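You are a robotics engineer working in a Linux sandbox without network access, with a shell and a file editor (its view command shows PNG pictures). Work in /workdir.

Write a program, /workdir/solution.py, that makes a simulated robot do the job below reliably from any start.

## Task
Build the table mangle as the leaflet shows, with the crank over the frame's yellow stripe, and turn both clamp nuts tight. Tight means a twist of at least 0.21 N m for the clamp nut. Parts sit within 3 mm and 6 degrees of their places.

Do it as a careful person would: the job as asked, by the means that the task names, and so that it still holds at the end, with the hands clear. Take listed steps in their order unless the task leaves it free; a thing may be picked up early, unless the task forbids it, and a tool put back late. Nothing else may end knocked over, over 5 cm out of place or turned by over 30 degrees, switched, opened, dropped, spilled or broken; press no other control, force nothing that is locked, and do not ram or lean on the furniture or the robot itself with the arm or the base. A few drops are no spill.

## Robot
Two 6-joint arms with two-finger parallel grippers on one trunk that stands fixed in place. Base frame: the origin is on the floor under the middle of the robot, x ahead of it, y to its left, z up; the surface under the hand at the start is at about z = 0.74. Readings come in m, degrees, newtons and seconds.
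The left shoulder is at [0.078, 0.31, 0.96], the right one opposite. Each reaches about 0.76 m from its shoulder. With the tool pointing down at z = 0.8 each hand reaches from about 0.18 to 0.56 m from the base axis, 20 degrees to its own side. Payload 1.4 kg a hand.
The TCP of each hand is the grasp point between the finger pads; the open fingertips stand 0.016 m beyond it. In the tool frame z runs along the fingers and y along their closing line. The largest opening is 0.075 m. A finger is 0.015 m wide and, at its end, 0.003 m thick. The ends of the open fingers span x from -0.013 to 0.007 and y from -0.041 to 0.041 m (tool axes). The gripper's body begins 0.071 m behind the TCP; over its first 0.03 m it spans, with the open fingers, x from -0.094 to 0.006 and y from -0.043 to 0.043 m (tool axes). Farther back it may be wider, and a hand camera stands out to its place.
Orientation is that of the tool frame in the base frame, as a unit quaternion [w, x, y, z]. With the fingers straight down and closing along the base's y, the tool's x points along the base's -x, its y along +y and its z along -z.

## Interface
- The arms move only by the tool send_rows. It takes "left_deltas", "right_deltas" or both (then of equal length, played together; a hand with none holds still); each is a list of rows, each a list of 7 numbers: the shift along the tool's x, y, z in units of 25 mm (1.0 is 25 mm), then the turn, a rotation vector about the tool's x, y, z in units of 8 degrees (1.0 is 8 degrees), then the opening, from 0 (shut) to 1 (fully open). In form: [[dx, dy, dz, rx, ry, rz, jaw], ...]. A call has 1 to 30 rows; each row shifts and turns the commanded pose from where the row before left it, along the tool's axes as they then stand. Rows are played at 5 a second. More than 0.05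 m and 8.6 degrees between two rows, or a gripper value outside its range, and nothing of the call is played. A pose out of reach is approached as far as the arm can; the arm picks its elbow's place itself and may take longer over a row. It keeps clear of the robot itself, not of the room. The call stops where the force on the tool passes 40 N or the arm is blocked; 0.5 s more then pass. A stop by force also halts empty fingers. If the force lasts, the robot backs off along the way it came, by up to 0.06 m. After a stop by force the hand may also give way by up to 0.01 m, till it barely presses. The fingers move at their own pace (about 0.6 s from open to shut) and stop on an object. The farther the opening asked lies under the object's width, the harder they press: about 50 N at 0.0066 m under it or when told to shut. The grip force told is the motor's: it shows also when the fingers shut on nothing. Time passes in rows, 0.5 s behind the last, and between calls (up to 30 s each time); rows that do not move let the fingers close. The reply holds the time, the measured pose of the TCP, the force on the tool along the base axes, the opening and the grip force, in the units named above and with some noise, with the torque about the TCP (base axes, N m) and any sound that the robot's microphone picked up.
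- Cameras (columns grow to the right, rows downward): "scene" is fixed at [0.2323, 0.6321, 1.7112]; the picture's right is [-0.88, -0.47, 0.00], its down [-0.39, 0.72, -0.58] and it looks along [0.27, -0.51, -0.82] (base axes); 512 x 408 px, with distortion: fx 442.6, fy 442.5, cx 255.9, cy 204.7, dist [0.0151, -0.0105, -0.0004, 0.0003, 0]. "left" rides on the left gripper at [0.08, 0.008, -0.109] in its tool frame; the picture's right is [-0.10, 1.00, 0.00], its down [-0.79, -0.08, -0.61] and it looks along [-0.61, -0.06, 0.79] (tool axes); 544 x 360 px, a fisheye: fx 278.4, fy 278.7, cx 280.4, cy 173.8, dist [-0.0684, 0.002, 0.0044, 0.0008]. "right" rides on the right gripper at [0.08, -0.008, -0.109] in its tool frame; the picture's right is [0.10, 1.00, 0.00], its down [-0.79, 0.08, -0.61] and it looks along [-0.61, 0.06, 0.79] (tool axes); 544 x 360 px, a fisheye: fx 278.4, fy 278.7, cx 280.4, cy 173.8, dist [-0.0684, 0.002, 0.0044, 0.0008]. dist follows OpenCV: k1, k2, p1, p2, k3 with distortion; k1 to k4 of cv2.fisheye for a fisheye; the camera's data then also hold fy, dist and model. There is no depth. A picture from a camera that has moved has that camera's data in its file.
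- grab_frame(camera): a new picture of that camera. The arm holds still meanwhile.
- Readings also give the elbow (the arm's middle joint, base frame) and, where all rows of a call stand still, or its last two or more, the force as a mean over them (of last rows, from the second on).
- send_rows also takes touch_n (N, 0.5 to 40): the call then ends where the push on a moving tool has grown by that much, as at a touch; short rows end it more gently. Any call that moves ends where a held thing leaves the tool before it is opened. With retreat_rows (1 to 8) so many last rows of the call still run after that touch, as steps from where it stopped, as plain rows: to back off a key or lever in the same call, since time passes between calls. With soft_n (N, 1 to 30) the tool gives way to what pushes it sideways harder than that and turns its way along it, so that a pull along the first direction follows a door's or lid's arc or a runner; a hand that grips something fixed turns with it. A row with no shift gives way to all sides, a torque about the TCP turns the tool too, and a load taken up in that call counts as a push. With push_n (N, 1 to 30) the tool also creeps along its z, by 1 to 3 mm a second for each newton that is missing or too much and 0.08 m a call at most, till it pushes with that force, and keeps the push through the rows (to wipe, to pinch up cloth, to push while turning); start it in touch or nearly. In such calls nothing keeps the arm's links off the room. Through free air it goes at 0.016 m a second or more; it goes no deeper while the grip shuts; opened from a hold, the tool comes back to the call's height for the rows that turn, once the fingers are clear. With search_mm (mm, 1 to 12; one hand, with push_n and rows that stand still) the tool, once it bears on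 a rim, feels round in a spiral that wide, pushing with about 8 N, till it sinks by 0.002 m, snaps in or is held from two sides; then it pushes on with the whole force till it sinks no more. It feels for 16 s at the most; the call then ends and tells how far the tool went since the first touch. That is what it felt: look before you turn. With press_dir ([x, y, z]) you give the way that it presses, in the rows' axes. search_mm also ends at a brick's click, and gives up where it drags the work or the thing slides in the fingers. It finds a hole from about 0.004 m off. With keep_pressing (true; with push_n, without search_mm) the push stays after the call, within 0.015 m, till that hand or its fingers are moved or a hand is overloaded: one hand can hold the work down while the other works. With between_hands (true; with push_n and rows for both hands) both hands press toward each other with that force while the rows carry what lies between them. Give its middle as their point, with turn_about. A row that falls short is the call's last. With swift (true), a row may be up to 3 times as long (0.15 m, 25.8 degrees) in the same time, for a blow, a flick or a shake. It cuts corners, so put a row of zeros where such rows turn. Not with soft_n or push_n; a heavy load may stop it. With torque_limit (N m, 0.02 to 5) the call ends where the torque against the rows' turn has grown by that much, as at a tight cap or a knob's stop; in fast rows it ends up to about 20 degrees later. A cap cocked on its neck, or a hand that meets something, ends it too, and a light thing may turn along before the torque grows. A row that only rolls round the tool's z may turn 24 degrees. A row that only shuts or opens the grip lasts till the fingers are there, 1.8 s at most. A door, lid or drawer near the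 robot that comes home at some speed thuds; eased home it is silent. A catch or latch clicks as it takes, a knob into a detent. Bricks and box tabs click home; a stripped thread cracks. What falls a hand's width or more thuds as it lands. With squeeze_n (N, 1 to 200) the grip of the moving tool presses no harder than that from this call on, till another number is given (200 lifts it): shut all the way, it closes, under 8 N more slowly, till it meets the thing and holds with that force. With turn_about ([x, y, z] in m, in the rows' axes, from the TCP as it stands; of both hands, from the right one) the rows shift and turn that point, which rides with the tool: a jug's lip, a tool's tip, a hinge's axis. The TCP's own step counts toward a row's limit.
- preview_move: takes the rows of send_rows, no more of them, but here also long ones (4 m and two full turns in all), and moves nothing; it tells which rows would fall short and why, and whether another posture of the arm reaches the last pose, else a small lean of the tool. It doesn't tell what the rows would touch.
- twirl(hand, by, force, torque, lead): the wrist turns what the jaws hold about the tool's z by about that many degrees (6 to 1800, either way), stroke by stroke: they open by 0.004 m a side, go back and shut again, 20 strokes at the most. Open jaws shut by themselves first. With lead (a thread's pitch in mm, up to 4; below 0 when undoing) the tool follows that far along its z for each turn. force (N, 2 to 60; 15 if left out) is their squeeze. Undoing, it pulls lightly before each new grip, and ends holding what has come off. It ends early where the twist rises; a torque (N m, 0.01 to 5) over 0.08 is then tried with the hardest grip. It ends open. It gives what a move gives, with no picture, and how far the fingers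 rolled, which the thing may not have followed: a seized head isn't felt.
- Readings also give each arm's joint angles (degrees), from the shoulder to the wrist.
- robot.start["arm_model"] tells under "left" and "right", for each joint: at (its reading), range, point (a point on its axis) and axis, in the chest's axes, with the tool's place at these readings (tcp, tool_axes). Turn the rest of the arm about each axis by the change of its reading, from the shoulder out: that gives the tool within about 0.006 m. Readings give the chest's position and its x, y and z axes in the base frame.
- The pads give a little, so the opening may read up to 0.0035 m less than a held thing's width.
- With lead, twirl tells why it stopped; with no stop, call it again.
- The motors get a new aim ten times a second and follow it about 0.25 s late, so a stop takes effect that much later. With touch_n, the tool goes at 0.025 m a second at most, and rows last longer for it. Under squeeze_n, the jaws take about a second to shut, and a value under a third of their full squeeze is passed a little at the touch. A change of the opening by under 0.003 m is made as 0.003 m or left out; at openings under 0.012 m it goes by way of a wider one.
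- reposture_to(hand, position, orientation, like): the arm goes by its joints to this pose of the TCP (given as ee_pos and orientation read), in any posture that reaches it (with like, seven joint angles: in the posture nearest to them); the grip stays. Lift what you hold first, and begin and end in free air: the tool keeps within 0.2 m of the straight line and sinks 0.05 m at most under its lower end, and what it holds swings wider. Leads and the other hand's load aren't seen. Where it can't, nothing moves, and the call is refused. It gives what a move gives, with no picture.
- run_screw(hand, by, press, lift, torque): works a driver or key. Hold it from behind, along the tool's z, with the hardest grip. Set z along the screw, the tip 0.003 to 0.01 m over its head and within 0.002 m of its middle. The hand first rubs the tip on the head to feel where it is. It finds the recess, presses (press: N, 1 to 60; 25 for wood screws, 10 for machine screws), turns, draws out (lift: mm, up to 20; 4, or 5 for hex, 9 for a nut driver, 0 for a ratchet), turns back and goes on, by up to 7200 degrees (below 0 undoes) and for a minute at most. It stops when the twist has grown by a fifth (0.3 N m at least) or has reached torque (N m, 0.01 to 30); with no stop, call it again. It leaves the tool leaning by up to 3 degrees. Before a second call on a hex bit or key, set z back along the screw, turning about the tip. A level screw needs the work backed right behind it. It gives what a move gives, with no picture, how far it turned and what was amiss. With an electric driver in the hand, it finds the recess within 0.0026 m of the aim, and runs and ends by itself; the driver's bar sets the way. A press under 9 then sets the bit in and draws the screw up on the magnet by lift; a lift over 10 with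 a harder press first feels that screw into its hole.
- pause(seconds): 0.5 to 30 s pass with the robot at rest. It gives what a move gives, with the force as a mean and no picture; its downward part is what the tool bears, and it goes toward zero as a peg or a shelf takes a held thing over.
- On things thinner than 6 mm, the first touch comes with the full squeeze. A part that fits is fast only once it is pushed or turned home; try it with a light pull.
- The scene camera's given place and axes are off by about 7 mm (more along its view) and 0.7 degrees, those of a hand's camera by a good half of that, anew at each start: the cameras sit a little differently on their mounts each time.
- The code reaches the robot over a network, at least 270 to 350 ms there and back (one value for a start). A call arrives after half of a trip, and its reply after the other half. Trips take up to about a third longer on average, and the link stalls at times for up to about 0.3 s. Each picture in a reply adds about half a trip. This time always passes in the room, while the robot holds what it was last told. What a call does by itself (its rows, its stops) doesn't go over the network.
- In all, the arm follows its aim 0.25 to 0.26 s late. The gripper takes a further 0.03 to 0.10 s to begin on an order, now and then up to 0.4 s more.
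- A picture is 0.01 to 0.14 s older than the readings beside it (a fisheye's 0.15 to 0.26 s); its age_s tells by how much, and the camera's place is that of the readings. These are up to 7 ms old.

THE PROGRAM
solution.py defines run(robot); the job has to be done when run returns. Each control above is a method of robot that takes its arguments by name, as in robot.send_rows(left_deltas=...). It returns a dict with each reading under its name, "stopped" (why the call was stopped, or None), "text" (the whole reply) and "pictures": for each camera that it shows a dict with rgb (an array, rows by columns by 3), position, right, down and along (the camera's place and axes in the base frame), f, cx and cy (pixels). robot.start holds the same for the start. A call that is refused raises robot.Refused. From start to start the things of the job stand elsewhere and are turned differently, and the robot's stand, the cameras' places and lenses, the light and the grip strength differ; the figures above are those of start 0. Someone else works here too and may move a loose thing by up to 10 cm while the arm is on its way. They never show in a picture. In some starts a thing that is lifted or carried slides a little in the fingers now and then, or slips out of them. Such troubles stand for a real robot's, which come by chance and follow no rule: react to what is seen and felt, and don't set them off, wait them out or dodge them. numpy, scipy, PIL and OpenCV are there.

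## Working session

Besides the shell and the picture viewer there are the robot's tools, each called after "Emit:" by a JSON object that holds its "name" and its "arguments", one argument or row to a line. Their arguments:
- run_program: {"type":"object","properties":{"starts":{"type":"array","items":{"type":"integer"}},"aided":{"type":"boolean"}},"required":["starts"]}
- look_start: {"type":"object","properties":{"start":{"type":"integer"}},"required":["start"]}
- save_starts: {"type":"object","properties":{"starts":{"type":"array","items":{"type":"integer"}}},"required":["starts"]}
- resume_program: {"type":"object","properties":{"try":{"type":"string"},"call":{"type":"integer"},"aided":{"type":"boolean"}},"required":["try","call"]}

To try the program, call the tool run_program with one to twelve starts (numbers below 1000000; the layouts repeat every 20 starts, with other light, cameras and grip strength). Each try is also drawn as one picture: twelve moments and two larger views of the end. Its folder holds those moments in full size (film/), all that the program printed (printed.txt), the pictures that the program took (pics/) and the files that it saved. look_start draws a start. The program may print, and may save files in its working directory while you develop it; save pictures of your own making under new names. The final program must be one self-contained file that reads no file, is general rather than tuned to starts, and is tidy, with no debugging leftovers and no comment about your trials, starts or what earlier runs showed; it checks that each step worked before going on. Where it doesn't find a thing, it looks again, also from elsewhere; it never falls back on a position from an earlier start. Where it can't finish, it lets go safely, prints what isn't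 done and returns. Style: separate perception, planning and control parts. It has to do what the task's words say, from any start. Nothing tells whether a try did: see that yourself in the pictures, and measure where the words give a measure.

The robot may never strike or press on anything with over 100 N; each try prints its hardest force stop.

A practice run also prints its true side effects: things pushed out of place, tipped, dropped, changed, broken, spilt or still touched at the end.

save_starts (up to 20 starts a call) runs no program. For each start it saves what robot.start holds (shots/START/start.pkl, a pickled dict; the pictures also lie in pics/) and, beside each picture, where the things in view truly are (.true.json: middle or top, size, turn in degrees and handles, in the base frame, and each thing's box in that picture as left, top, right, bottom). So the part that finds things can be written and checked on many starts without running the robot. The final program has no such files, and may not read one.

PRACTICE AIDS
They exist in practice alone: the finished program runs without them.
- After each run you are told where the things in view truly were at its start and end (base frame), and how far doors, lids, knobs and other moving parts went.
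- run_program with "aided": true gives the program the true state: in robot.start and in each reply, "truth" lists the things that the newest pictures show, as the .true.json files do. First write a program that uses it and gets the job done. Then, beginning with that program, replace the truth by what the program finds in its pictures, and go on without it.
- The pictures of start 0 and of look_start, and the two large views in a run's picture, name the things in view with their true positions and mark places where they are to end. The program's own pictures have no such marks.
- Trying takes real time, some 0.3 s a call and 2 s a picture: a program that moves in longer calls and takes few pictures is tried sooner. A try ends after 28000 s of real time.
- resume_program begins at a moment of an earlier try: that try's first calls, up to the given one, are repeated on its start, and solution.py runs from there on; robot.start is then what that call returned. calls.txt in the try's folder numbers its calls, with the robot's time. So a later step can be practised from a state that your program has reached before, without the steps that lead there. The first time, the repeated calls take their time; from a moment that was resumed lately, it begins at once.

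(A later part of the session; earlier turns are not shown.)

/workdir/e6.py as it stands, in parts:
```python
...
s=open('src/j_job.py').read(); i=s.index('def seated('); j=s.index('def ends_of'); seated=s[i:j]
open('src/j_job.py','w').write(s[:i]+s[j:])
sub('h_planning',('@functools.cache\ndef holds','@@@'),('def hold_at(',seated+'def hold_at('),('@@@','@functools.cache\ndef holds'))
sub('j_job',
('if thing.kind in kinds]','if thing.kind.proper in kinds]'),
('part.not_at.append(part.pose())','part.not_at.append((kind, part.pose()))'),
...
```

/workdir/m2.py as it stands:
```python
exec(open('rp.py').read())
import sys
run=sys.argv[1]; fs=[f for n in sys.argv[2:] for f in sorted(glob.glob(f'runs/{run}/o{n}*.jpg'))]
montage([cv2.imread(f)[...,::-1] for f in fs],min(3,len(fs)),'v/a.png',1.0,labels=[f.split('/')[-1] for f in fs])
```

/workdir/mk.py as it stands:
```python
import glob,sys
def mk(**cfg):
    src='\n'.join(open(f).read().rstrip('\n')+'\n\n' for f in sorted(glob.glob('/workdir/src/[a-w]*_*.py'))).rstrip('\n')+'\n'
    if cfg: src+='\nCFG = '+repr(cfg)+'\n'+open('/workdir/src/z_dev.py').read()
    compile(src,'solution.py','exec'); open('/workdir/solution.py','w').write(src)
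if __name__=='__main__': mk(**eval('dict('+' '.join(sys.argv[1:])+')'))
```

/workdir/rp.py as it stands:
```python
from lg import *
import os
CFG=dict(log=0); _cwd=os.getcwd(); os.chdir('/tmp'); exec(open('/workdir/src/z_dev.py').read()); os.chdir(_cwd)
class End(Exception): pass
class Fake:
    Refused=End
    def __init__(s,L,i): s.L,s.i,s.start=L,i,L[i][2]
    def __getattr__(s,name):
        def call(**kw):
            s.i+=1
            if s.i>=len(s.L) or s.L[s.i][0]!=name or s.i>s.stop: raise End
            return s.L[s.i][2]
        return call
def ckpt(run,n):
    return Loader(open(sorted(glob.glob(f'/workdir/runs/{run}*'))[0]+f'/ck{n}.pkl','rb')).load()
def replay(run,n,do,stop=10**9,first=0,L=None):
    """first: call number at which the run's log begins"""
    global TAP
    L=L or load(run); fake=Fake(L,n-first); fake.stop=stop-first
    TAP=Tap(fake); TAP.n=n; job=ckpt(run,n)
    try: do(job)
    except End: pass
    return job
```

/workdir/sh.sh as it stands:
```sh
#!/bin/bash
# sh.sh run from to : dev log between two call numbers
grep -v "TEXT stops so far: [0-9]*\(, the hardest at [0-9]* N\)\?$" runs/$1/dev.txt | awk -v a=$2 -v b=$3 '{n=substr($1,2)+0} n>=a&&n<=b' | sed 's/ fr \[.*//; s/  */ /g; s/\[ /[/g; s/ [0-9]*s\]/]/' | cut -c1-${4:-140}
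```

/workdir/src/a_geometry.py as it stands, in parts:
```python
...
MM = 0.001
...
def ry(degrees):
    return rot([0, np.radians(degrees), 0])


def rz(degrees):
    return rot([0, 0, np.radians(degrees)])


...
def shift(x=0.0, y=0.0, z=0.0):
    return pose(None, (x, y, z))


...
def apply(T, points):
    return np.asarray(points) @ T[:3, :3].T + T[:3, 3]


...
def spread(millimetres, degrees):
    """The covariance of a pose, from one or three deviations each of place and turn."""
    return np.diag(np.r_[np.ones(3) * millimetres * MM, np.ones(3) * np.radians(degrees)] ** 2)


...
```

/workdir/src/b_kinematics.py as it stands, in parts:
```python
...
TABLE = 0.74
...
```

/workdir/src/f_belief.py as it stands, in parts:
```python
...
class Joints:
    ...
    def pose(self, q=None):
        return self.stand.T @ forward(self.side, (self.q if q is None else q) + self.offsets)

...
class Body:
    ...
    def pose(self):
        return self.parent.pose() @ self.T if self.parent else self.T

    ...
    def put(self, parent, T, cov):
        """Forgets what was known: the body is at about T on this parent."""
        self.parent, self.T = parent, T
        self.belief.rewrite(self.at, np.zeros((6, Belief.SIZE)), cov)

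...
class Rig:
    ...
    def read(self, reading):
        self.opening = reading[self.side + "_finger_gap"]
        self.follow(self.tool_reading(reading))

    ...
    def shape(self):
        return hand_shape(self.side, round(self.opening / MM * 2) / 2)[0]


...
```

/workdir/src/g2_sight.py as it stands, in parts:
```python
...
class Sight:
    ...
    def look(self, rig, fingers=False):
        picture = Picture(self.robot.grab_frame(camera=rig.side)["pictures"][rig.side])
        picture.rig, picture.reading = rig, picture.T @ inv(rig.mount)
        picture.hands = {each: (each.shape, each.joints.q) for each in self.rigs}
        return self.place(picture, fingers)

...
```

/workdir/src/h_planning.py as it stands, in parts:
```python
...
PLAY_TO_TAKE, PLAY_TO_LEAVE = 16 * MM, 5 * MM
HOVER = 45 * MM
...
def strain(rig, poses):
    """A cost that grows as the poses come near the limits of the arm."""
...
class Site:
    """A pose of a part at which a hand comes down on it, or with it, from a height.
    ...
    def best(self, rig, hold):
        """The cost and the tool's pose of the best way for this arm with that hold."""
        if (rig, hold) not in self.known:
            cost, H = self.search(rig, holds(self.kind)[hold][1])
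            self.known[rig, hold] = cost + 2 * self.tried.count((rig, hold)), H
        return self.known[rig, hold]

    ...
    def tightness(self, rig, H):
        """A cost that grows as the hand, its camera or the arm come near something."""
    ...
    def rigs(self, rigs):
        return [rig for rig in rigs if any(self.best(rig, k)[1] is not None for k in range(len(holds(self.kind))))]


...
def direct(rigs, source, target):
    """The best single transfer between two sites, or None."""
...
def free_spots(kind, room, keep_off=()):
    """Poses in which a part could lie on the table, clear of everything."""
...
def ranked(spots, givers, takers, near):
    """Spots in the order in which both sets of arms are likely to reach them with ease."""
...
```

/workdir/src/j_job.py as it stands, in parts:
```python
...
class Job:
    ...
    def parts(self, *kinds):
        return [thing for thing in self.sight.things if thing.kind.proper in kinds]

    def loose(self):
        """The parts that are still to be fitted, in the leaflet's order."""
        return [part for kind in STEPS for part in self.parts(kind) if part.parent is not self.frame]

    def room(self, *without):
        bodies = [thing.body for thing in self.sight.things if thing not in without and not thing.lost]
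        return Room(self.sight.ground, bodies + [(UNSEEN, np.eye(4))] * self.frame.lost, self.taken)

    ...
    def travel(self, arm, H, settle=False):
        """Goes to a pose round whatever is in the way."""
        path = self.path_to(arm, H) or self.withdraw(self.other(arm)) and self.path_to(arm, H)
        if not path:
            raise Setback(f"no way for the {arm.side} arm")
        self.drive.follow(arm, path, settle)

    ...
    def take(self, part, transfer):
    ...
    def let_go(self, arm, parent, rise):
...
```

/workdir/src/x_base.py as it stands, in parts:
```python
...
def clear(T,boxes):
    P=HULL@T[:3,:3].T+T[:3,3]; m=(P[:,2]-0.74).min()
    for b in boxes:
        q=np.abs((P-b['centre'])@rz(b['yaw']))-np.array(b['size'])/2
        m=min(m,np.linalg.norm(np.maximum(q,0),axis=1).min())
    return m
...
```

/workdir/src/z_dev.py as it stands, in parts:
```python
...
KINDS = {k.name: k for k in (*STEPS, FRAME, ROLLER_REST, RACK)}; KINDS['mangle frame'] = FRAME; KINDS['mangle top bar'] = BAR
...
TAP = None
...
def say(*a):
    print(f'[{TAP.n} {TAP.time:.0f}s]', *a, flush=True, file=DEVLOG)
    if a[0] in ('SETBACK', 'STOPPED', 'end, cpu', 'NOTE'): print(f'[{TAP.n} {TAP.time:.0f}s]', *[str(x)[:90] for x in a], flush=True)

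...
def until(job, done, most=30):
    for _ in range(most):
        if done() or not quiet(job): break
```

View /workdir/v/a.png

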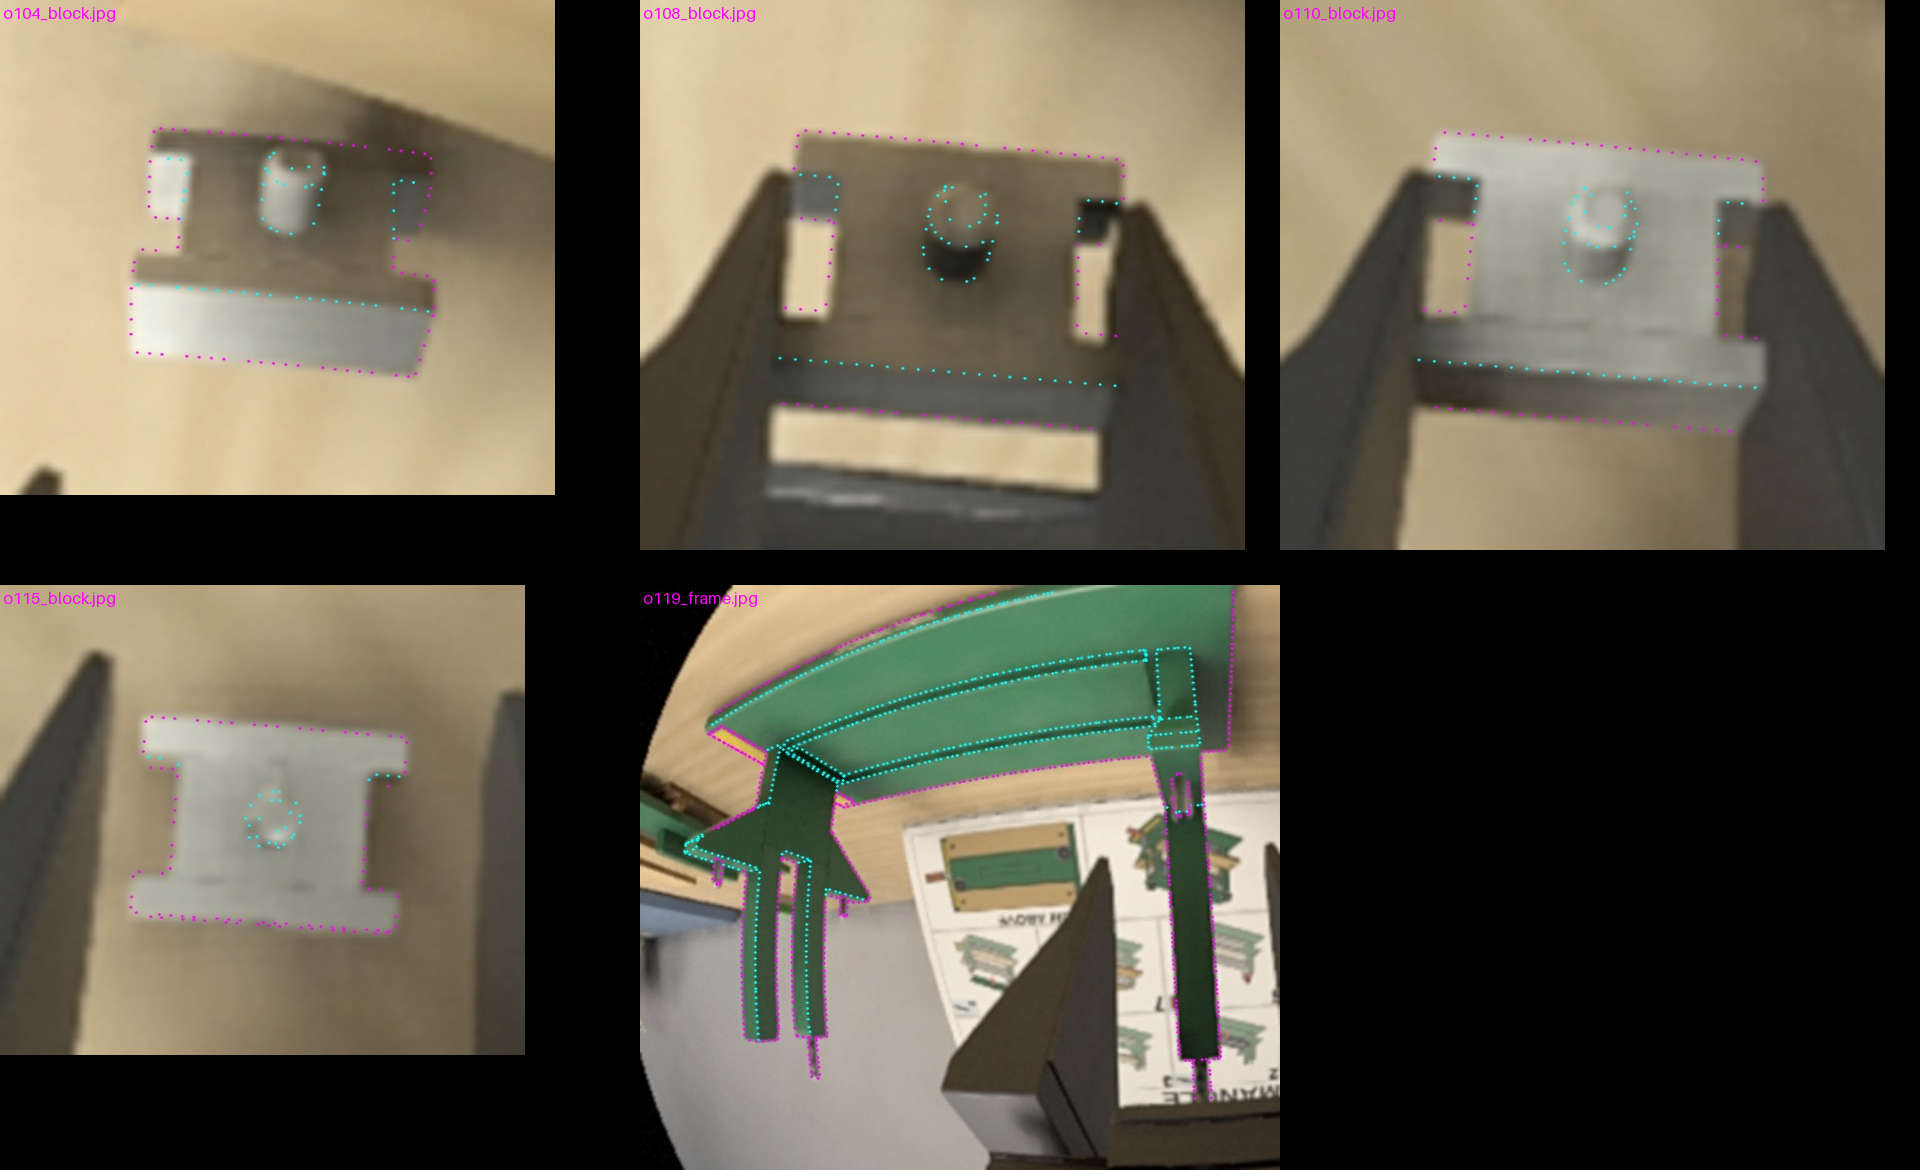

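```bash
cd /workdir; ls runs/042_start52/ck*; tail -2 runs/042_start52/calls.txt; sed -n 1,260p src/h_planning.py
```

```text
runs/042_start52/ck101.pkl
runs/042_start52/ck115.pkl
runs/042_start52/ck134.pkl
runs/042_start52/ck147.pkl
171 513.7 s send_rows
172 515.4 s send_rows
# ======================================================================================
# Planning: free room and paths
# ======================================================================================

def separation(a, A, b, B, most):
    """A lower bound of the distance between two shapes at their poses, up to `most`."""
    T = inv(B) @ A
    middle = apply(T, a.middle)
    if np.linalg.norm(middle - np.clip(middle, b.low, b.high)) > a.radius + most:
        return most
    return min(b.distance(apply(T, a.probes), most), a.distance(apply(inv(T), b.probes), most))


def hand_bodies(side, H, opening):
    return [(shape, H) for shape in hand_shape(side, round(opening / MM))]


def link_bodies(rig, q):
    chain = rig.joints.stand.T @ links(rig.side, q + rig.joints.offsets)
    return list(zip((UPPER_ARM_SHAPE, FOREARM_SHAPE, WRIST_SHAPE), chain[1:]))


def off_trunk(rig, q, opening, most):
    """How far the hand keeps from the trunk as the robot reckons it, which is by the readings."""
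    return min(separation(*body, TRUNK_SHAPE, np.eye(4), most)
               for body in hand_bodies(rig.side, forward(rig.side, q), opening))


class Room:
    """What is in the way: shapes at their poses, the table, and tall things of unknown shape.

    taken: places that have turned out to be no good for setting something down."""

    def __init__(self, ground, obstacles, taken=()):
        self.ground, self.obstacles, self.taken = ground, list(obstacles), list(taken)

    def plus(self, obstacles):
        return Room(self.ground, self.obstacles + list(obstacles), self.taken)

    def clearance(self, movers, most, need=-1.0):
        """The least distance from the movers to anything; the search ends below `need`."""
        for shape, T in movers:
            points = apply(T, shape.corners)
            most = min(most, points[:, 2].min() - TABLE + 3 * MM, self.ground.from_tall(points))
            if shape is not FOREARM_SHAPE:
                most = separation(shape, T, TRUNK_SHAPE, np.eye(4), most)
            for other, place in self.obstacles:
                if most < need:
                    return most
                most = separation(shape, T, other, place, max(most, 0)) if most > 0 else min(
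                    most, separation(shape, T, other, place, 0))
        return most

    def round_arm(self, rig, q, opening, most, need=-1.0, load=None):
        """The clearance of an arm at these joint angles. load: a shape and its pose in the hand."""
        H = rig.tool_at(q)
        movers = hand_bodies(rig.side, H, opening) + link_bodies(rig, q)[1:] + ([(load[0], H @ load[1])] if load else [])
        return min(self.clearance(movers, most, need), off_trunk(rig, q, opening, most + 6 * MM) - 6 * MM)


FREE = 0.02
Path = collections.namedtuple("Path", "out across into spare")


def straight_out(rig, q, clearance, least):
    """The roomiest straight line from q into free air: its joint angles and their clearances."""
    H, best = rig.tool_at(q), (math.inf, None, None)
    behind, inward = unit((H[:3, 0] - H[:3, 2]) * [1, 1, 0]), unit((arm_base(rig.side) - H[:3, 3]) * [1, 1, 0])
    for direction in (UP, -H[:3, 2], behind, behind + UP, 0.3 * inward + UP, inward + UP, UP - 0.3 * inward,
                      0.4 * UP + H[:3, 1], 0.4 * UP - H[:3, 1]):
        qs, spares = [q], [clearance(q, FREE + 2 * MM, -1)]
        while len(qs) < 26 and spares[-1] >= least:
            qs.append(rig.joints_for(shift(*0.008 * len(qs) * unit(direction)) @ H))
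            cost = np.sum(1 / (np.maximum(spares, 0) + 3 * MM) ** 2)
            if joint_room(qs[-1]) < 2 or cost > best[0]:
                break
            spares.append(clearance(qs[-1], FREE + 2 * MM, least))
            if spares[-1] > FREE + MM:
                best = (cost, qs, spares)
                break
    return best[1:]


def winding_out(rig, q, clearance, least):
    """The same for a way that takes each step toward more room."""
    random, qs, spares = np.random.default_rng(0), [q], [clearance(q, FREE + 2 * MM, -1)]
    for _ in range(40):
        H, steps = rig.tool_at(qs[-1]), []
        for direction in unit(random.normal(size=(16, 3)) + 0.7 * UP):
            step = rig.joints_for(shift(*0.006 * direction) @ H @ pose(rot(0.015 * random.normal(size=3))))
            spare = clearance(step, FREE + 2 * MM, least) if joint_room(step) > 2 else -1
            if spare >= least:
                steps.append((spare + MM * direction[2] + 0.1 * MM * min(joint_room(step), 15), step, spare))
        if steps:
            _, step, spare = max(steps, key=lambda way: way[0])
            qs.append(step)
            spares.append(spare)
            if spare > FREE + MM:
                return qs, spares
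    return None, None


def way_out(rig, q, clearance):
    """Joint angles that lead from q into free air, and the least clearance on the way."""
    at_first = clearance(q, FREE + 2 * MM, -1)
    if at_first > FREE + MM:
        return [q], FREE
    for search in (straight_out, winding_out):
        qs, spares = search(rig, q, clearance, min(at_first - MM, 4 * MM))
        if qs:
            return qs, min(spares)
    return None, None


def way_across(rig, start, goal, clearance):
    """Joint angles that join two poses in free air, by way of raised poses where need be."""
    def length(a, b):
        return np.linalg.norm((a - b) * [8, 8, 8, 4, 4, 3]) * MM

    def passable(a, b):
        shares = np.linspace(0, 1, int(length(a, b) / 0.015) + 3)[1:-1]
        return all(clearance(a + share * (b - a), FREE, FREE - 2 * MM) >= FREE - 2 * MM
                   for share in shares[np.argsort(np.arange(len(shares)) % 5, kind="stable")])

    random, nodes, known = np.random.default_rng(0), [start, goal], {}
    for batch in (0, 16, 30, 60, 100):
        for _ in range(batch):
            share = np.clip(random.uniform(-0.3, 1.3), 0, 1)
            T = forward(rig.side, start + share * (goal - start) + random.normal(size=6) * [5, 0, 0, 0, 4, 8] * batch / 30)
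            inward = unit((arm_base(rig.side) - T[:3, 3]) * [1, 1, 0])
            lean = rot(np.cross(UP, inward) * random.uniform(0, 0.4) * random.integers(2))
            place = T[:3, 3] + inward * random.uniform(-0.02, 0.12) + UP * random.uniform(0, 1.08 - min(T[2, 3], 1.04))
            q = inverse(rig.side, pose(lean @ T[:3, :3], place))
            if joint_room(q) > 4 and clearance(q, 1.3 * FREE, 1.2 * FREE) >= 1.2 * FREE:
                nodes.append(q)
        cost = np.array([[length(a, b) ** 1.1 + 0.03 if known.get((i, j), True) else 0
                          for j, b in enumerate(nodes)] for i, a in enumerate(nodes)])
        for _ in range(6 * len(nodes)):
            before = dijkstra(cost, indices=0, return_predecessors=True)[1]
            if before[1] < 0:
                break
            way = [1]
            while way[0] != 0:
                way.insert(0, before[way[0]])
            for i, j in zip(way, way[1:]):
                if (i, j) not in known:
                    known[i, j] = known[j, i] = passable(nodes[i], nodes[j])
                if not known[i, j]:
                    cost[i, j] = cost[j, i] = 0
                    break
            else:
                return [nodes[i] for i in way]
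    return None


def plan_path(rig, room, goal, opening, load=None):
    """A way from where the arm is to the goal, or None."""
    def clearance(q, most, need):
        return room.round_arm(rig, q, opening, most, need, load)

    (out, _), (into, spare) = way_out(rig, rig.joints.q, clearance), way_out(rig, goal, clearance)
    across = out and into and way_across(rig, out[-1], into[-1], clearance)
    return across and Path(out[1:], across, into[-2::-1], spare)


def vantages(rig, shape, T, room):
    """Poses of the tool from which its camera sees much of a shape, the best first."""
    middle, points = apply(T, shape.middle), apply(T, shape.probes[::len(shape.probes) // 150 + 1])
    x, y, _ = middle - arm_base(rig.side)
    views = []
    for turn, tilt, distance in itertools.product((0, 35, -35, 70, -70), (-15, 5, 25, 45), (0.2, 0.27, 0.35, 0.45)):
        R = tool_axes(math.degrees(math.atan2(y, x)) + turn, tilt)
        eye = middle - distance * R @ ry(-18) @ UP
        H = pose(R, eye - R @ rig.mount[:3, 3])
        q = rig.joints_for(H)
        if joint_room(q) > 8 and room.round_arm(rig, q, rig.opening, 0.04, 0.04) >= 0.04:
            nearness = cast([(other, shift(*-eye) @ place) for other, place in room.obstacles], unit(points - eye))[0]
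            seen = np.mean(nearness * (np.linalg.norm(points - eye, axis=1) - 2 * MM) < 1)
            views.append((seen - abs(distance - 1.8 * shape.radius) - abs(turn) / 2000 - abs(tilt - 5) / 500, H))
    return [H for _, H in sorted(views, key=lambda view: -view[0])]


def stroke(rig, centre, tilt, room):
    """The longest clockwise turn of the tool round a nut, as a list of yaws."""
    def possible(yaw):
        qs = [rig.joints_for(hold_at(centre + rise * UP, tilt, yaw)) for rise in (0.01, 0, 0.03)]
        return min(map(joint_room, qs)) > 7 and room.round_arm(rig, qs[0], NUT.width + PLAY_TO_TAKE, 0.01, 0.008) >= 0.008

    runs = itertools.groupby(np.arange(225, -225, -7.5), possible)
    return max((list(run) for reached, run in runs if reached), key=len, default=[])


# ======================================================================================
# Planning: which hand takes a part how, and where it is set down on the way
# ======================================================================================

PLAY_TO_TAKE, PLAY_TO_LEAVE = 16 * MM, 5 * MM
HOVER = 45 * MM
PAN_EDGE, PAN_LEAN = 24.3 * MM, 27
Transfer = collections.namedtuple("Transfer", "cost rig hold take leave site")


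def upright(kind, T):
    """The pose of a thing with a roller's turn about its axis left out."""
    if kind.spin != 0:
        return T
    across = unit(np.cross(UP, T[:3, 0]))
    return pose(np.c_[T[:3, 0], across, np.cross(T[:3, 0], across)], T[:3, 3])


@functools.cache
def variants(kind):
    """Turns that leave a part the same, each with a cost."""
    flips = range(0, 360, 15) if kind.spin == 2 else (0, 180) if kind.reversible else (0,)
    leans = (0, 12, -12, 25, -25) if kind.spin == 0 else (0,)
    return [(abs(lean) / 15, pose(rz(flip) @ rx(lean))) for flip in flips for lean in leans]


def seated(kind, T, seat):
    """The pose at the seat that is nearest to T among those that are as good as the seat itself."""
    if kind.spin is None:
        ways = [seat @ turn for _, turn in variants(kind)]
        return min(ways, key=lambda way: gap(way, T)[1])
    have, want = T[:3, kind.spin], seat[:3, kind.spin]
    if kind.reversible and have @ want < 0:
        want = -want
    swing = np.cross(have, want)
    return pose(rot(unit(swing) * math.atan2(np.linalg.norm(swing), have @ want)) @ T[:3, :3], seat[:3, 3])


def hold_at(point, tilt, yaw=0.0):
    """The tool's pose with its fingertips at the height of the point and their pads over it."""
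    pads = (5.5 * math.cos(math.radians(tilt)) + 7 * math.sin(math.radians(tilt))) * MM
    return pose(tool_axes(yaw, tilt), point + pads * UP) @ shift(MM, 0, -10 * MM)


@functools.cache
def holds(kind):
    """The tool's poses on a part, each with a cost. One far from the middle is a last resort."""
    return [(0.4 * rank + 10 * (slide > 40), pose(rz(flip)) @ hold_at(np.array([slide * MM, 0, kind.tip + depth * MM]), tilt))
            for rank, (tilt, slide, depth) in enumerate(kind.styles)
            for flip in ((0,) if kind.reversible else (0, 180))]


def strain(rig, poses):
    """A cost that grows as the poses come near the limits of the arm."""
    spare = math.inf
    for H in poses:
        spare = min(spare, joint_room(rig.joints_for(H)))
        if spare < 7:
            return math.inf
    return (22 / spare) ** 2


class Site:
    """A pose of a part at which a hand comes down on it, or with it, from a height.

    needs: the clearances of fingers and camera; tried: the arms and holds that have gone wrong before."""

    def __init__(self, kind, T, room, rise=HOVER, play=PLAY_TO_TAKE, needs=(3 * MM, 1.5 * MM), tried=()):
```

```bash
cd /workdir; sed -n 260,523p src/h_planning.py
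```

```text
    def __init__(self, kind, T, room, rise=HOVER, play=PLAY_TO_TAKE, needs=(3 * MM, 1.5 * MM), tried=()):
        self.kind, self.T, self.room = kind, T, room
        self.rise, self.play, self.needs = rise, play, needs
        self.tried, self.known = tried, {}

    def best(self, rig, hold):
        """The cost and the tool's pose of the best way for this arm with that hold."""
        if (rig, hold) not in self.known:
            cost, H = self.search(rig, holds(self.kind)[hold][1])
            self.known[rig, hold] = cost + 2 * self.tried.count((rig, hold)), H
        return self.known[rig, hold]

    def search(self, rig, hold):
        best, ways = (math.inf, None), []
        if np.linalg.norm(self.T[:3, 3] - arm_base(rig.side)) > 0.8:
            return best
        for cost, turn in variants(self.kind):
            H = upright(self.kind, self.T) @ turn @ hold
            cost += strain(rig, [shift(z=self.rise) @ H, H])
            if cost < math.inf:
                ways.append((cost + (rig.joints_for(H)[5] / 120) ** 2, H))
        for cost, H in sorted(ways, key=lambda way: way[0]):
            if cost < best[0]:
                best = min(best, (cost + self.tightness(rig, H), H), key=lambda way: way[0])
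        return best

    def tightness(self, rig, H):
        """A cost that grows as the hand, its camera or the arm come near something."""
        q, opening = rig.joints_for(H), self.kind.width + self.play
        spare = off_trunk(rig, q, opening, 14 * MM) - 4 * MM
        if spare < 0:
            return math.inf
        cost = 6 * (1 - spare / (10 * MM)) ** 2
        hands, cameras = zip(*(hand_bodies(rig.side, shift(z=height) @ H, opening)
                               for height in np.linspace(0, self.rise, int(self.rise / 0.025) + 2)))
        for movers, need in zip((hands, cameras, link_bodies(rig, q)[1:]), (*self.needs, 6 * MM)):
            spare = self.room.clearance(movers, need + 6 * MM, need) - need
            if spare < 0:
                return math.inf
            cost += 3 * (1 - spare / (6 * MM)) ** 2
        return cost

    def rigs(self, rigs):
        return [rig for rig in rigs if any(self.best(rig, k)[1] is not None for k in range(len(holds(self.kind))))]


def seat_site(kind, frame, seat, room, tried=()):
    """The pan goes in near edge first, which keeps the camera beside the posts."""
    T, rise = frame @ seat, kind.entry - seat[2, 3] + 8 * MM
    if kind is PAN:
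        near = -np.sign(frame[0, 1])
        T = T @ shift(y=near * PAN_EDGE) @ pose(rx(-near * PAN_LEAN)) @ shift(y=-near * PAN_EDGE)
    need = {BOARD: -5.5 * MM, PAN: -3 * MM}.get(kind, -1.5 * MM)
    return Site(kind, T, room, rise, PLAY_TO_LEAVE, (need, 4 * MM), tried)


def direct(rigs, source, target):
    """The best single transfer between two sites, or None."""
    best = None
    for (k, (cost, _)), rig in itertools.product(enumerate(holds(source.kind)), rigs):
        first, second = sorted((source, target), key=lambda site: -len(site.known))
        if cost + first.best(rig, k)[0] < (best.cost if best else math.inf):
            cost += first.best(rig, k)[0] + second.best(rig, k)[0]
            if cost < (best.cost if best else math.inf):
                best = Transfer(cost, rig, k, source.best(rig, k)[1], target.best(rig, k)[1], target)
    return best


def free_spots(kind, room, keep_off=()):
    """Poses in which a part could lie on the table, clear of everything."""
    spare = room.ground.spare(room.obstacles + room.taken + list(keep_off))
    places = np.mgrid[0.2:0.66:0.025, -0.65:0.66:0.025].reshape(2, -1).T
    yaws = (0,) if kind.spin == 2 else range(0, 180 if kind.reversible else 360, 45 if kind.small else 15)
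    outline = kind.shape.probes[::max(1, len(kind.shape.probes) // 120)]
    spots = []
    for yaw in yaws:
        for roll in ((78, -78) if kind is CRANK_ROLLER else (0,)):
            points = places[:, None] + (outline @ (rz(yaw) @ rx(roll)).T)[:, :2]
            free = room.ground.lookup(spare, points).min(1) > (0.022 if kind.small else 0.018)
            spots += [pose(rz(yaw), (*place, TABLE + kind.level)) for place in places[free] if roll >= 0]
    return spots


def tipped_up(lie, T):
    """A fallen part's pose at T, tipped so far that it settles one step nearer to upright."""
    fallen_by = math.degrees(math.acos(lie.within[2, 2]))
    T = T @ pose(ry(-73 if fallen_by < 100 else 90 - fallen_by), lie.shape.middle) @ shift(*-lie.shape.middle)
    return shift(z=TABLE - apply(T, lie.shape.corners)[:, 2].min()) @ T


def settled(kind, T):
    """The lie and the pose in which a part comes to rest that is let go on the table at T."""
    proper = T @ kind.within
    lie = max(kind.proper.lies, key=lambda lie: (proper @ inv(lie.within))[2, 2])
    T = proper @ inv(lie.within)
    return lie, seated(lie, T, pose(rz(heading(T)), (*T[:2, 3], TABLE + lie.level)))


def ranked(spots, givers, takers, near):
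    """Spots in the order in which both sets of arms are likely to reach them with ease."""
    def stretch(T, rigs):
        return min(abs(np.linalg.norm((T[:3, 3] - arm_base(rig.side))[:2]) - 0.34) for rig in rigs)

    random = np.random.default_rng(0)
    return sorted(spots, key=lambda T: stretch(T, givers) ** 2 + stretch(T, takers) ** 2
                  + 0.01 * np.linalg.norm(T[:3, 3] - near) + 0.002 * random.random())


def way_down(rig, kind, hold, room, near):
    """A transfer that leaves a part, held like this, on the table; or None."""
    ways = []
    for T in ranked(free_spots(kind, room), [rig], [rig], near)[:300]:
        site = Site(kind, T, room, play=PLAY_TO_LEAVE, needs=(-2 * MM, 0.0))
        cost, H = site.best(rig, hold)
        ways += [] if H is None else [Transfer(cost, rig, hold, None, H, site)]
        if len(ways) >= 5:
            break
    return min(ways, key=lambda way: way.cost, default=None)


def by_way_of(rigs, source, targets, room, spots, patience=150):
    """The best two transfers by way of one of the spots, or None."""
    givers, takers = source.rigs(rigs), [rig for target in targets for rig in target.rigs(rigs)]
    ways = []
    if givers and takers:
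        for T in ranked(spots, givers, takers, source.T[:3, 3])[:patience]:
            spot = Site(source.kind, T, room)
            first = direct(givers, source, spot)
            ways += [[first, last] for last in (first and direct(takers, spot, t) for t in targets) if last]
            if len(ways) >= 8:
                break
    return min(ways, key=lambda way: way[0].cost + way[1].cost, default=None)


def plan_route(rigs, source, targets, later=None, keep_off=()):
    """Transfers that bring a part to one of the targets, or None.

    With `later`, the room as it will be by then, the last one starts from a spot off `keep_off`."""
    kind, room = source.kind, source.room
    ways = [] if later else [[way] for way in (direct(rigs, source, target) for target in targets) if way]
    best = min(ways, key=lambda way: way[0].cost, default=None)
    if best and best[0].cost < 12:
        return best
    later = later or room
    spots = free_spots(kind, later, keep_off)
    way = by_way_of(rigs, source, targets, later, spots)
    if way and (not best or way[0].cost + way[1].cost + 5 < best[0].cost):
        return way
    if best or not source.rigs(rigs):
        return best
    takers = [rig for target in targets for rig in target.rigs(rigs)]
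    for T in ranked(free_spots(kind, room), source.rigs(rigs), takers or rigs, source.T[:3, 3])[:40]:
        first = direct(rigs, source, Site(kind, T, room))
        way = first and by_way_of(rigs, first.site, targets, later, spots, patience=25)
        if way:
            return [first, *way]
    return None


# ======================================================================================
# Planning: sliding the frame to where both arms reach all of it
# ======================================================================================

Pull = collections.namedtuple("Pull", "grips poses")
FRAME_RIM = FRAME.shape.probes[FRAME.shape.probes[:, 2] < 6 * MM][::3]
CRANK_ROOM = Shape([box((133, 185), (-60, 60), (15, 140), "bulk")], spacing=8)
WING_PLAY = 42 * MM


def slide(start, end):
    distance, angle = gap(start, end)
    return [blend(start, end, share) for share in np.linspace(0, 1, int(distance / 0.02 + angle / 6) + 2)]


def awkwardness(F):
    """How hard the seats are to reach with the frame there; under 4 all are easy."""
    x, y = F[:2, 3]
    return ((x - 0.41) / 0.022) ** 2 + (y / 0.04) ** 2 + (wrap(heading(F) - 90, 180) / 9) ** 2


def effort(start, end):
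    distance, angle = gap(start, end)
    return 1 + 8 * distance + angle / 40


def hauling_cost(rig, G, poses, room):
    """The strain on an arm that keeps the grip G on the frame through the poses."""
    cost = strain(rig, [shift(z=HOVER) @ F @ G for F in (poses[0], poses[-1])] + [F @ G for F in poses])
    if cost < math.inf:
        beyond = shift(*0.025 * unit((poses[-1] @ G - poses[0] @ G)[:3, 3])) @ poses[-1]
        qs = [rig.joints_for(F @ G) for F in (beyond, *poses[::2])]
        if all(q is not None and room.round_arm(rig, q, WING_PLAY, 0.011, 0.01) >= 0.01 for q in qs):
            return cost
    return math.inf


def wing_grip(rig, end, side, poses, room):
    """The best grip on a wing that this arm can keep through the poses, or None."""
    ways = []
    for tilt, y, z in ((45, 58, 62), (35, 62, 64), (55, 58, 62)):
        G = hold_at(np.array([end * 110, side * y, z]) * MM, tilt, -90 * side)
        ways.append((hauling_cost(rig, G, poses, room) + abs(tilt - 45) / 20, G))
    cost, G = min(ways, key=lambda way: way[0])
    return G if cost < math.inf else None


def two_handed(rigs, poses, room):
    """A pull with a hand on each of the near wings, or None."""
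    left_end, near = np.sign(poses[-1][1, 0]), -np.sign(poses[-1][0, 1])
    grips = {rig: wing_grip(rig, SIDES[rig.side] * left_end, near, poses, room) for rig in rigs}
    return None if any(G is None for G in grips.values()) else Pull(grips, poses)


def pivots(rigs, start, room, fits):
    """The pulls by which one hand on a wing turns the frame about its far foot."""
    for rig, (end, side), angle in itertools.product(rigs, QUARTERS, (45, -45, 28, -28, 14, -14)):
        foot = shift(*-0.145 * unit(np.array([110 * end, 70 * side])))
        poses = [start @ foot @ pose(rz(a)) @ inv(foot) for a in np.linspace(0, angle, 8)]
        G = wing_grip(rig, end, side, poses, room) if fits(poses) else None
        if G is not None:
            yield Pull({rig: G}, poses)


def plan_pulls(rigs, F, room):
    """Pulls that bring the frame to the best free place: some by one hand, and a last one by both."""
    spare = room.ground.spare(room.obstacles)
    clear = Ground.distances(~Ground.footprint(room.obstacles))

    def fits(poses):
        spares = [Ground.lookup(spare, apply(T, FRAME_RIM)).min() for T in poses]
        return min(spares[1:]) >= min(spares[0], 0.012)

    def drawback(T):
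        crowded = max(0, 0.03 - Ground.lookup(clear, apply(T, np.vstack([FRAME_RIM, CRANK_ROOM.probes]))).min())
        return awkwardness(T) + (crowded / 0.018) ** 2

    def prospects(start):
        return sorted(((cost + effort(start, T), T) for cost, T in goals), key=lambda goal: goal[0])

    goals = [pose(rz(square + turn), (x, y, TABLE)) for square in (90, -90) for turn in (0, 7, -7, 14, -14)
             for x in np.arange(0.425, 0.6, 0.01) for y in np.arange(-0.15, 0.151, 0.015)]
    goals = sorted(((drawback(T), T) for T in goals if Ground.lookup(spare, apply(T, FRAME_RIM)).min() >= 0.012),
                   key=lambda goal: goal[0])[:300]
    least, plan, beam = drawback(F), [], [(0, F, [])]
    for _ in range(6 if goals else 0):
        branches = []
        for spent, start, pulls in beam:
            open_goals = (goal for goal in prospects(start) if spent + goal[0] < least and fits(slide(start, goal[1])))
            for cost, goal in itertools.islice(open_goals, 6):
                pull = spent + cost < least and two_handed(rigs, slide(start, goal), room)
                if pull:
                    least, plan = spent + cost, pulls + [pull]
            if spent + prospects(start)[0][0] < least - 2:
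                for pull in pivots(rigs, start, room, fits):
                    end = pull.poses[-1]
                    branches.append((spent + effort(start, end), end, pulls + [pull]))
        for spent, end, pulls in branches:
            if spent + drawback(end) < least:
                least, plan = spent + drawback(end), pulls
        beam = []
        for branch in sorted(branches, key=lambda branch: 0.5 * branch[0] + prospects(branch[1])[0][0]):
            if len(beam) < 10 and all(effort(branch[1], other[1]) > 1.25 for other in beam):
                beam.append(branch)
    return plan
```

```bash
cd /workdir; cat >> src/z_dev.py <<'EOF'

def tumble(job, name, k=0, angle=-75, height=.012):
    part = [p for p in job.parts(KINDS[name]) if p.parent is not job.frame][k]; kind = part.kind; room = job.room(part)
    def tipped(T):
        T = T @ pose(ry(angle), kind.shape.middle) @ shift(*-kind.shape.middle)
        return shift(z=height + TABLE - apply(T, kind.shape.corners)[:, 2].min()) @ T
    class Fixed(Site):
        def search(s, rig, hold):
            H = s.T @ hold; c = strain(rig, [shift(z=s.rise) @ H, H])
            return (c + s.tightness(rig, H), H) if c < math.inf else (c, None)
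    src = Site(kind, part.pose(), room); best = None
    for T in ranked(free_spots(kind, room), src.rigs(job.arms), job.arms, part.pose()[:3, 3])[:60]:
        for yaw in range(0, 360, 45):
            tr = direct(job.arms, src, Fixed(kind, tipped(T @ pose(rz(yaw))), room, play=PLAY_TO_LEAVE, needs=(1.5 * MM, 1.5 * MM)))
            if tr and (not best or tr.cost < best.cost): best = tr
        if best and best.cost < 6: break
    job.take(part, best); arm = best.rig; job.travel(arm, best.leave); job.let_go(arm, None, HOVER)
    part.lost, part.fell_from = True, part.pose(); part.put(None, part.fell_from, spread(50, 30)); part.tried.clear()
    job.sight.look(arm); say('NOTE', 'tumbled', [(t['centre'], t['tilt']) for t in TAP.truth if t['name'] == name])

def recover(job, most=6):
    keep = job.fit_part; job.fit_part = lambda part: None
    until(job, lambda: all(t.kind is t.kind.proper and not t.lost for t in job.loose()), most); job.fit_part = keep
    for t in job.loose():
        if t.kind.small: say('end', t.kind.name, t.kind is t.kind.proper, t.lost, t.pose()[:3, 3] * 1e3)
EOF
python mk.py "ck='/workdir/runs/042_start52/ck147.pkl', do='job.frame_placed=True; tumble(job, \"rubber spring\", 0); recover(job); tumble(job, \"clamp nut\", 0); recover(job); tumble(job, \"bearing block\", 0); recover(job); tumble(job, \"clamp nut\", 1, height=.06); recover(job); tumble(job, \"rubber spring\", 1, -50, height=.08); recover(job); tumble(job, \"bearing block\", 1, -60, height=.12); recover(job)'"; ./sh.sh 042_start52 147 148 100
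```

```text
[147] spot r frame True sc 0.52 n 695 su 1.0 / sc 0.52 n 694 su 1.3 err [1.3 0.2 -0.1]
[147] spot r rubber spring True sc 0.46 n 77 su 0.3 / sc 0.46 n 77 su 0.3 err [1. -1.5 0.6]
[147] ===== fit_part drip pan
[147] offset [463.3 -11.4] ends [-444.1 -27.3 -11.9] [-428.1 -30.1 -11.4] [-454.6 -89.3 -12.4] [-438
[147] take drip pan left (0, -15, 0) cost 0.8
```

Emit:
{"name": "resume_program", "arguments": {
  "try": "042_start52",
  "call": 147,
  "aided": true
}}

```text
start 52: the program ran to its end; ended at 537 s after 39 calls; force stops 0; side effects: none; picture: runs/043_start52/film.png
truly, at the start (base frame, m): mangle frame middle [0.501, -0.086, 0.836], turned -94.0 degrees; crank roller middle [0.469, 0.122, 0.759], turned 0.0 degrees; pressure roller middle [0.436, 0.211, 0.766], turned 0.0 degrees; drip pan middle [0.394, 0.391, 0.75], turned 69.0 degrees; mangle top bar middle [0.523, -0.39, 0.768], turned -15.0 degrees; bearing block middle [0.277, -0.126, 0.753], turned 63.0 degrees; feed board middle [0.481, -0.544, 0.758], turned -15.0 degrees; rubber spring middle [0.37, -0.259, 0.748], turned -156.0 degrees; bearing block middle [0.375, -0.14, 0.753], turned -24.0 degrees; feed board middle [0.5, -0.472, 0.758], turned -15.0 degrees; rubber spring middle [0.334, -0.008, 0.748], turned -96.0 degrees; clamp nut middle [0.575, -0.288, 0.747], turned -72.0 degrees; clamp nut middle [0.371, -0.062, 0.747], turned -168.0 degrees; roller rest middle [0.436, 0.176, 0.754], turned -90.0 degrees; ribbed board middle [0.503, -0.462, 0.747], turned -105.0 degrees
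truly, at the end (base frame, m): mangle frame middle [0.438, -0.056, 0.836], turned -92.0 degrees; crank roller middle [0.469, 0.122, 0.759], turned 0.0 degrees; pressure roller middle [0.436, 0.211, 0.766], turned 0.0 degrees; drip pan middle [0.394, 0.391, 0.75], turned 69.0 degrees; mangle top bar middle [0.523, -0.39, 0.768], turned -15.0 degrees; bearing block middle [0.301, -0.074, 0.754], turned 180.0 degrees; feed board middle [0.48, -0.545, 0.758], turned -15.0 degrees; rubber spring middle [0.376, -0.328, 0.748], turned -154.0 degrees; bearing block middle [0.502, -0.513, 0.761], turned -108.0 degrees; feed board middle [0.501, -0.472, 0.758], turned -15.0 degrees; rubber spring middle [0.267, -0.059, 0.749], turned 146.0 degrees; clamp nut middle [0.575, -0.288, 0.747], turned -72.0 degrees; clamp nut middle [0.273, 0.025, 0.747], turned -123.0 degrees; roller rest middle [0.436, 0.176, 0.754], turned -90.0 degrees
[162 476s] NOTE tumbled [([0.376, -0.328, 0.748], 0), ([0.267, -0.059, 0.749], 90)]
[182 521s] NOTE rubbe 1.35/1.34? lie1 1,0,-90° BAD
[186 536s] NOTE rubbe 1.36/1.36? lie1 1,0,-90° BAD
recover:2939 until(job, lambda: all(t.kind is t.kind.proper and not t.lost for t in job.loose()), most)
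until:2916 if done() or not quiet(job): break
quiet:2904 try: return job.next_step()
next_step:2613 self.set_upright(part)
checkpoint:2723 with open(f'ck{TAP.n}.pkl', 'wb') as f: Saver(f).dump(job) AttributeError("Can't get local object 'recover.<locals>.<lambda>'")
[186 536s] end, cpu 23
```

```bash
cd /workdir; python - <<'EOF'
s=open('src/z_dev.py').read()
s=s.replace("keep = job.fit_part; job.fit_part = lambda part: None","keep = Job.fit_part; Job.fit_part = lambda self, part: None").replace("; job.fit_part = keep","; Job.fit_part = keep")
open('src/z_dev.py','w').write(s)
EOF
python mk.py "ck='/workdir/runs/042_start52/ck147.pkl', do='job.frame_placed=True; tumble(job, \"rubber spring\", 0); recover(job); tumble(job, \"clamp nut\", 0); recover(job); tumble(job, \"bearing block\", 0); recover(job); tumble(job, \"clamp nut\", 1, height=.06); recover(job); tumble(job, \"rubber spring\", 1, -50, height=.08); recover(job); tumble(job, \"bearing block\", 1, -60, height=.12); recover(job)'"
```

```text
(no output)
```

Emit:
{"name": "resume_program", "arguments": {
  "try": "042_start52",
  "call": 147,
  "aided": true
}}

```text
start 52: the program ran to its end; ended at 785 s after 121 calls; force stops 0; side effects: none; picture: runs/044_start52/film.png
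truly, at the start (base frame, m): mangle frame middle [0.501, -0.086, 0.836], turned -94.0 degrees; crank roller middle [0.469, 0.122, 0.759], turned 0.0 degrees; pressure roller middle [0.436, 0.211, 0.766], turned 0.0 degrees; drip pan middle [0.394, 0.391, 0.75], turned 69.0 degrees; mangle top bar middle [0.523, -0.39, 0.768], turned -15.0 degrees; bearing block middle [0.277, -0.126, 0.753], turned 63.0 degrees; feed board middle [0.481, -0.544, 0.758], turned -15.0 degrees; rubber spring middle [0.37, -0.259, 0.748], turned -156.0 degrees; bearing block middle [0.375, -0.14, 0.753], turned -24.0 degrees; feed board middle [0.5, -0.472, 0.758], turned -15.0 degrees; rubber spring middle [0.334, -0.008, 0.748], turned -96.0 degrees; clamp nut middle [0.575, -0.288, 0.747], turned -72.0 degrees; clamp nut middle [0.371, -0.062, 0.747], turned -168.0 degrees; roller rest middle [0.436, 0.176, 0.754], turned -90.0 degrees; ribbed board middle [0.503, -0.462, 0.747], turned -105.0 degrees
truly, at the end (base frame, m): mangle frame middle [0.438, -0.056, 0.836], turned -92.0 degrees; crank roller middle [0.469, 0.122, 0.759], turned 0.0 degrees; pressure roller middle [0.436, 0.211, 0.766], turned 0.0 degrees; drip pan middle [0.394, 0.391, 0.75], turned 69.0 degrees; mangle top bar middle [0.523, -0.39, 0.768], turned -15.0 degrees; bearing block middle [0.301, -0.074, 0.754], turned 180.0 degrees; feed board middle [0.48, -0.545, 0.758], turned -15.0 degrees; rubber spring middle [0.376, -0.328, 0.748], turned -154.0 degrees; bearing block middle [0.502, -0.513, 0.761], turned -108.0 degrees; feed board middle [0.501, -0.472, 0.758], turned -15.0 degrees; rubber spring middle [0.329, -0.125, 0.748], turned 164.0 degrees; clamp nut middle [0.575, -0.288, 0.747],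 turned -72.0 degrees; clamp nut middle [0.322, 0.039, 0.747], turned 11.0 degrees; ribbed board middle [0.503, -0.462, 0.747], turned -105.0 degrees; roller rest middle [0.436, 0.176, 0.754], turned -90.0 degrees
[164 484s] NOTE tumbled [([0.376, -0.328, 0.748], 0), ([0.254, -0.048, 0.749], 90)]
[184 528s] NOTE rubbe 1.12/1.11? lie1 1,0,90° BAD
[188 542s] NOTE rubbe 1.17/1.17? lie1 1,0,90° BAD
[234 686s] NOTE tumbled [([0.575, -0.288, 0.747], 0), ([0.322, 0.039, 0.747], 180)]
[268 784s] SETBACK a bearing block isn't where it was
tumble:2933 job.take(part, best); arm = best.rig; job.travel(arm, best.leave); job.let_go(arm, None, H
take:2188 raise Setback(f"a {kind.name} isn't where it was") Setback("a bearing block isn't where it was")
[268 784s] end, cpu 46
```

```bash
cd /workdir; ./sh.sh 044_start52 188 268 170 | grep -v "spot . frame" | head -70; python m2.py 044_start52 2 >/dev/null; ls runs/044_start52/o2*
```

```text
[188] stock rubbe 1.17/1.17? lie1 1,0,90° BAD
[188] NOTE rubbe 1.17/1.17? lie1 1,0,90° BAD
[188] ===== set_upright rubber spring
[188] ===== carry rubber spring right (15, 0, -6) cost 2.8
[188] take rubber spring right (15, 0, -6) cost 2.8
[191] spot r rubber spring True sc 0.50 n 75 su 2.3 / sc 0.53 n 75 su 0.5 err [1.5 1.2 0.1]
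[193] jaws right 17.3 F 9.4
[195] spot r rubber spring True sc 0.48 n 72 su 0.3 / sc 0.46 n 76 su 0.4 err [0.1 1.8 -0.5]
[195] set_down right right (15, 0, -6) cost 2.8
[197] spot r rubber spring True sc 0.39 n 74 su 1.1 / sc 0.55 n 78 su 0.7 mo [-0.9 -0.4 0.9 -1.6 -4.3 -0.9] err [0.1 2. -0.4]
[198] lower [1.6 0.5 -0. ]
[198] let_go right
[200] jaws right 23.2 F 0.1
[202] spot r rubber spring True sc 0.52 n 74 su 0.7 / sc 0.52 n 75 su 0.3 err [0.1 1.6 0.1]
[202] ===== set_upright rubber spring
[202] ===== carry rubber spring left (45, 0, -7.5) cost 4.4
[202] take rubber spring left (45, 0, -7.5) cost 4.4
[206] spot l rubber spring True sc 0.45 n 82 su 3.7 mo [-0.1 -1.6 -0.2 -0. 0.1 0.1] / sc 0.45 n 84 su 0.4 err [0.9 1.5 0.2]
[208] jaws left 17.3 F 10.0
[210] spot l rubber spring True sc 0.52 n 72 su 1.3 / sc 0.55 n 70 su 0.5 err [2.2 1.4 -0.5]
[210] set_down left left (45, 0, -7.5) cost 4.4
[212] spot l rubber spring True sc 0.61 n 75 su 0.8 err [1.1 1.3 1.1]
[213] lower [4.1 -2.1 1.1]
[213] let_go left
[215] jaws left 23.4 F 0.0
[217] spot l rubber spring True sc 0.29 n 72 su 1.4 / sc 0.28 n 72 su 0.5 err [1.8 1.3 0.5]
[217] end bearing block True False [297.6 -552.5 740.1]
[217] end bearing block True False [302.3 -74. 740.1]
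[217] end rubber spring True False [330.8 -123.7 740. ]
[217] end rubber spring True False [377.2 -327.1 740.1]
[217] end clamp nut True False [275.8 25.8 740.1]
[217] end clamp nut True False [576.7 -289.4 740. ]
[217] take clamp nut right (-15, 0, 0) cost 4.8
[222] spot r clamp nut True sc 0.33 n 140 su 2.4 / sc 0.34 n 140 su 0.5 err [2.1 1.3 0.5]
[224] align 1 calls, miss [0. 0.7 -0. ]
[225] jaws right 28.3 F 26.4
[227] spot r clamp nut True sc 0.34 n 151 su 0.7 / sc 0.40 n 150 su 0.5 mo [-0.3 0.3 1.9 1.1 1.6 0. ] err [2. 0.8 0.9]
[230] let_go right
[232] jaws right 33.4 F 0.1
[234] NOTE tumbled [([0.575, -0.288, 0.747], 0), ([0.322, 0.039, 0.747], 180)]
[234] survey
[252] close_ups clamp nut
[253] turn_to left clamp nut
[255] turn_to left clamp nut
[257] stock clamp 1.10/? 1,1
[257] close_ups clamp nut
[257] turn_to left clamp nut
[259] turn_to left clamp nut
[261] stock clamp 1.11/? 2,1
[261] end bearing block True False [297.6 -552.8 740.1]
[261] end bearing block True False [302.4 -74. 740.1]
[261] end rubber spring True False [330.8 -123.7 740. ]
[261] end rubber spring True False [377.2 -327.2 740.1]
[261] end clamp nut True False [323.7 39.7 740.1]
[261] end clamp nut True False [576.8 -289.5 740. ]
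[261] take bearing block right (-15, 0, 0) cost 4.7
[264] spot r bearing block False sc 0.01 n 101 su 0.2 / sc 0.01 n 89 su 3.1 mo [-14. 12.5 0.2 -0. 0. -0.9] err [-204.4 -39.8 -7.4]
[264] look_around right bearing block
[264] turn_to right bearing block
[266] spot r bearing block False sc 0.01 n 101 su 0.3 / sc 0.01 n 100 su 0.7 err [-204.4 -39.8 -7.4]
[266] turn_to right bearing block
[268] spot r bearing block False sc 0.02 n 100 su 0.8 / sc 0.03 n 98 su 0.6 err [-204.4 -39.8 -7.4]
[268] SETBACK a bearing block isn't where it was
[268] end, cpu 46
runs/044_start52/o202_spring.jpg
runs/044_start52/o206_spring.jpg
runs/044_start52/o210_spring.jpg
runs/044_start52/o212_frame.jpg
runs/044_start52/o212_spring.jpg
runs/044_start52/o217_spring.jpg
runs/044_start52/o222_nut.jpg
runs/044_start52/o227_nut.jpg
runs/044_start52/o234_frame.jpg
runs/044_start52/o237_frame.jpg
runs/044_start52/o247_frame.jpg
runs/044_start52/o250_frame.jpg
runs/044_start52/o252_frame.jpg
runs/044_start52/o257_frame.jpg
runs/044_start52/o264_block.jpg
runs/044_start52/o266_block.jpg
runs/044_start52/o268_block.jpg
```

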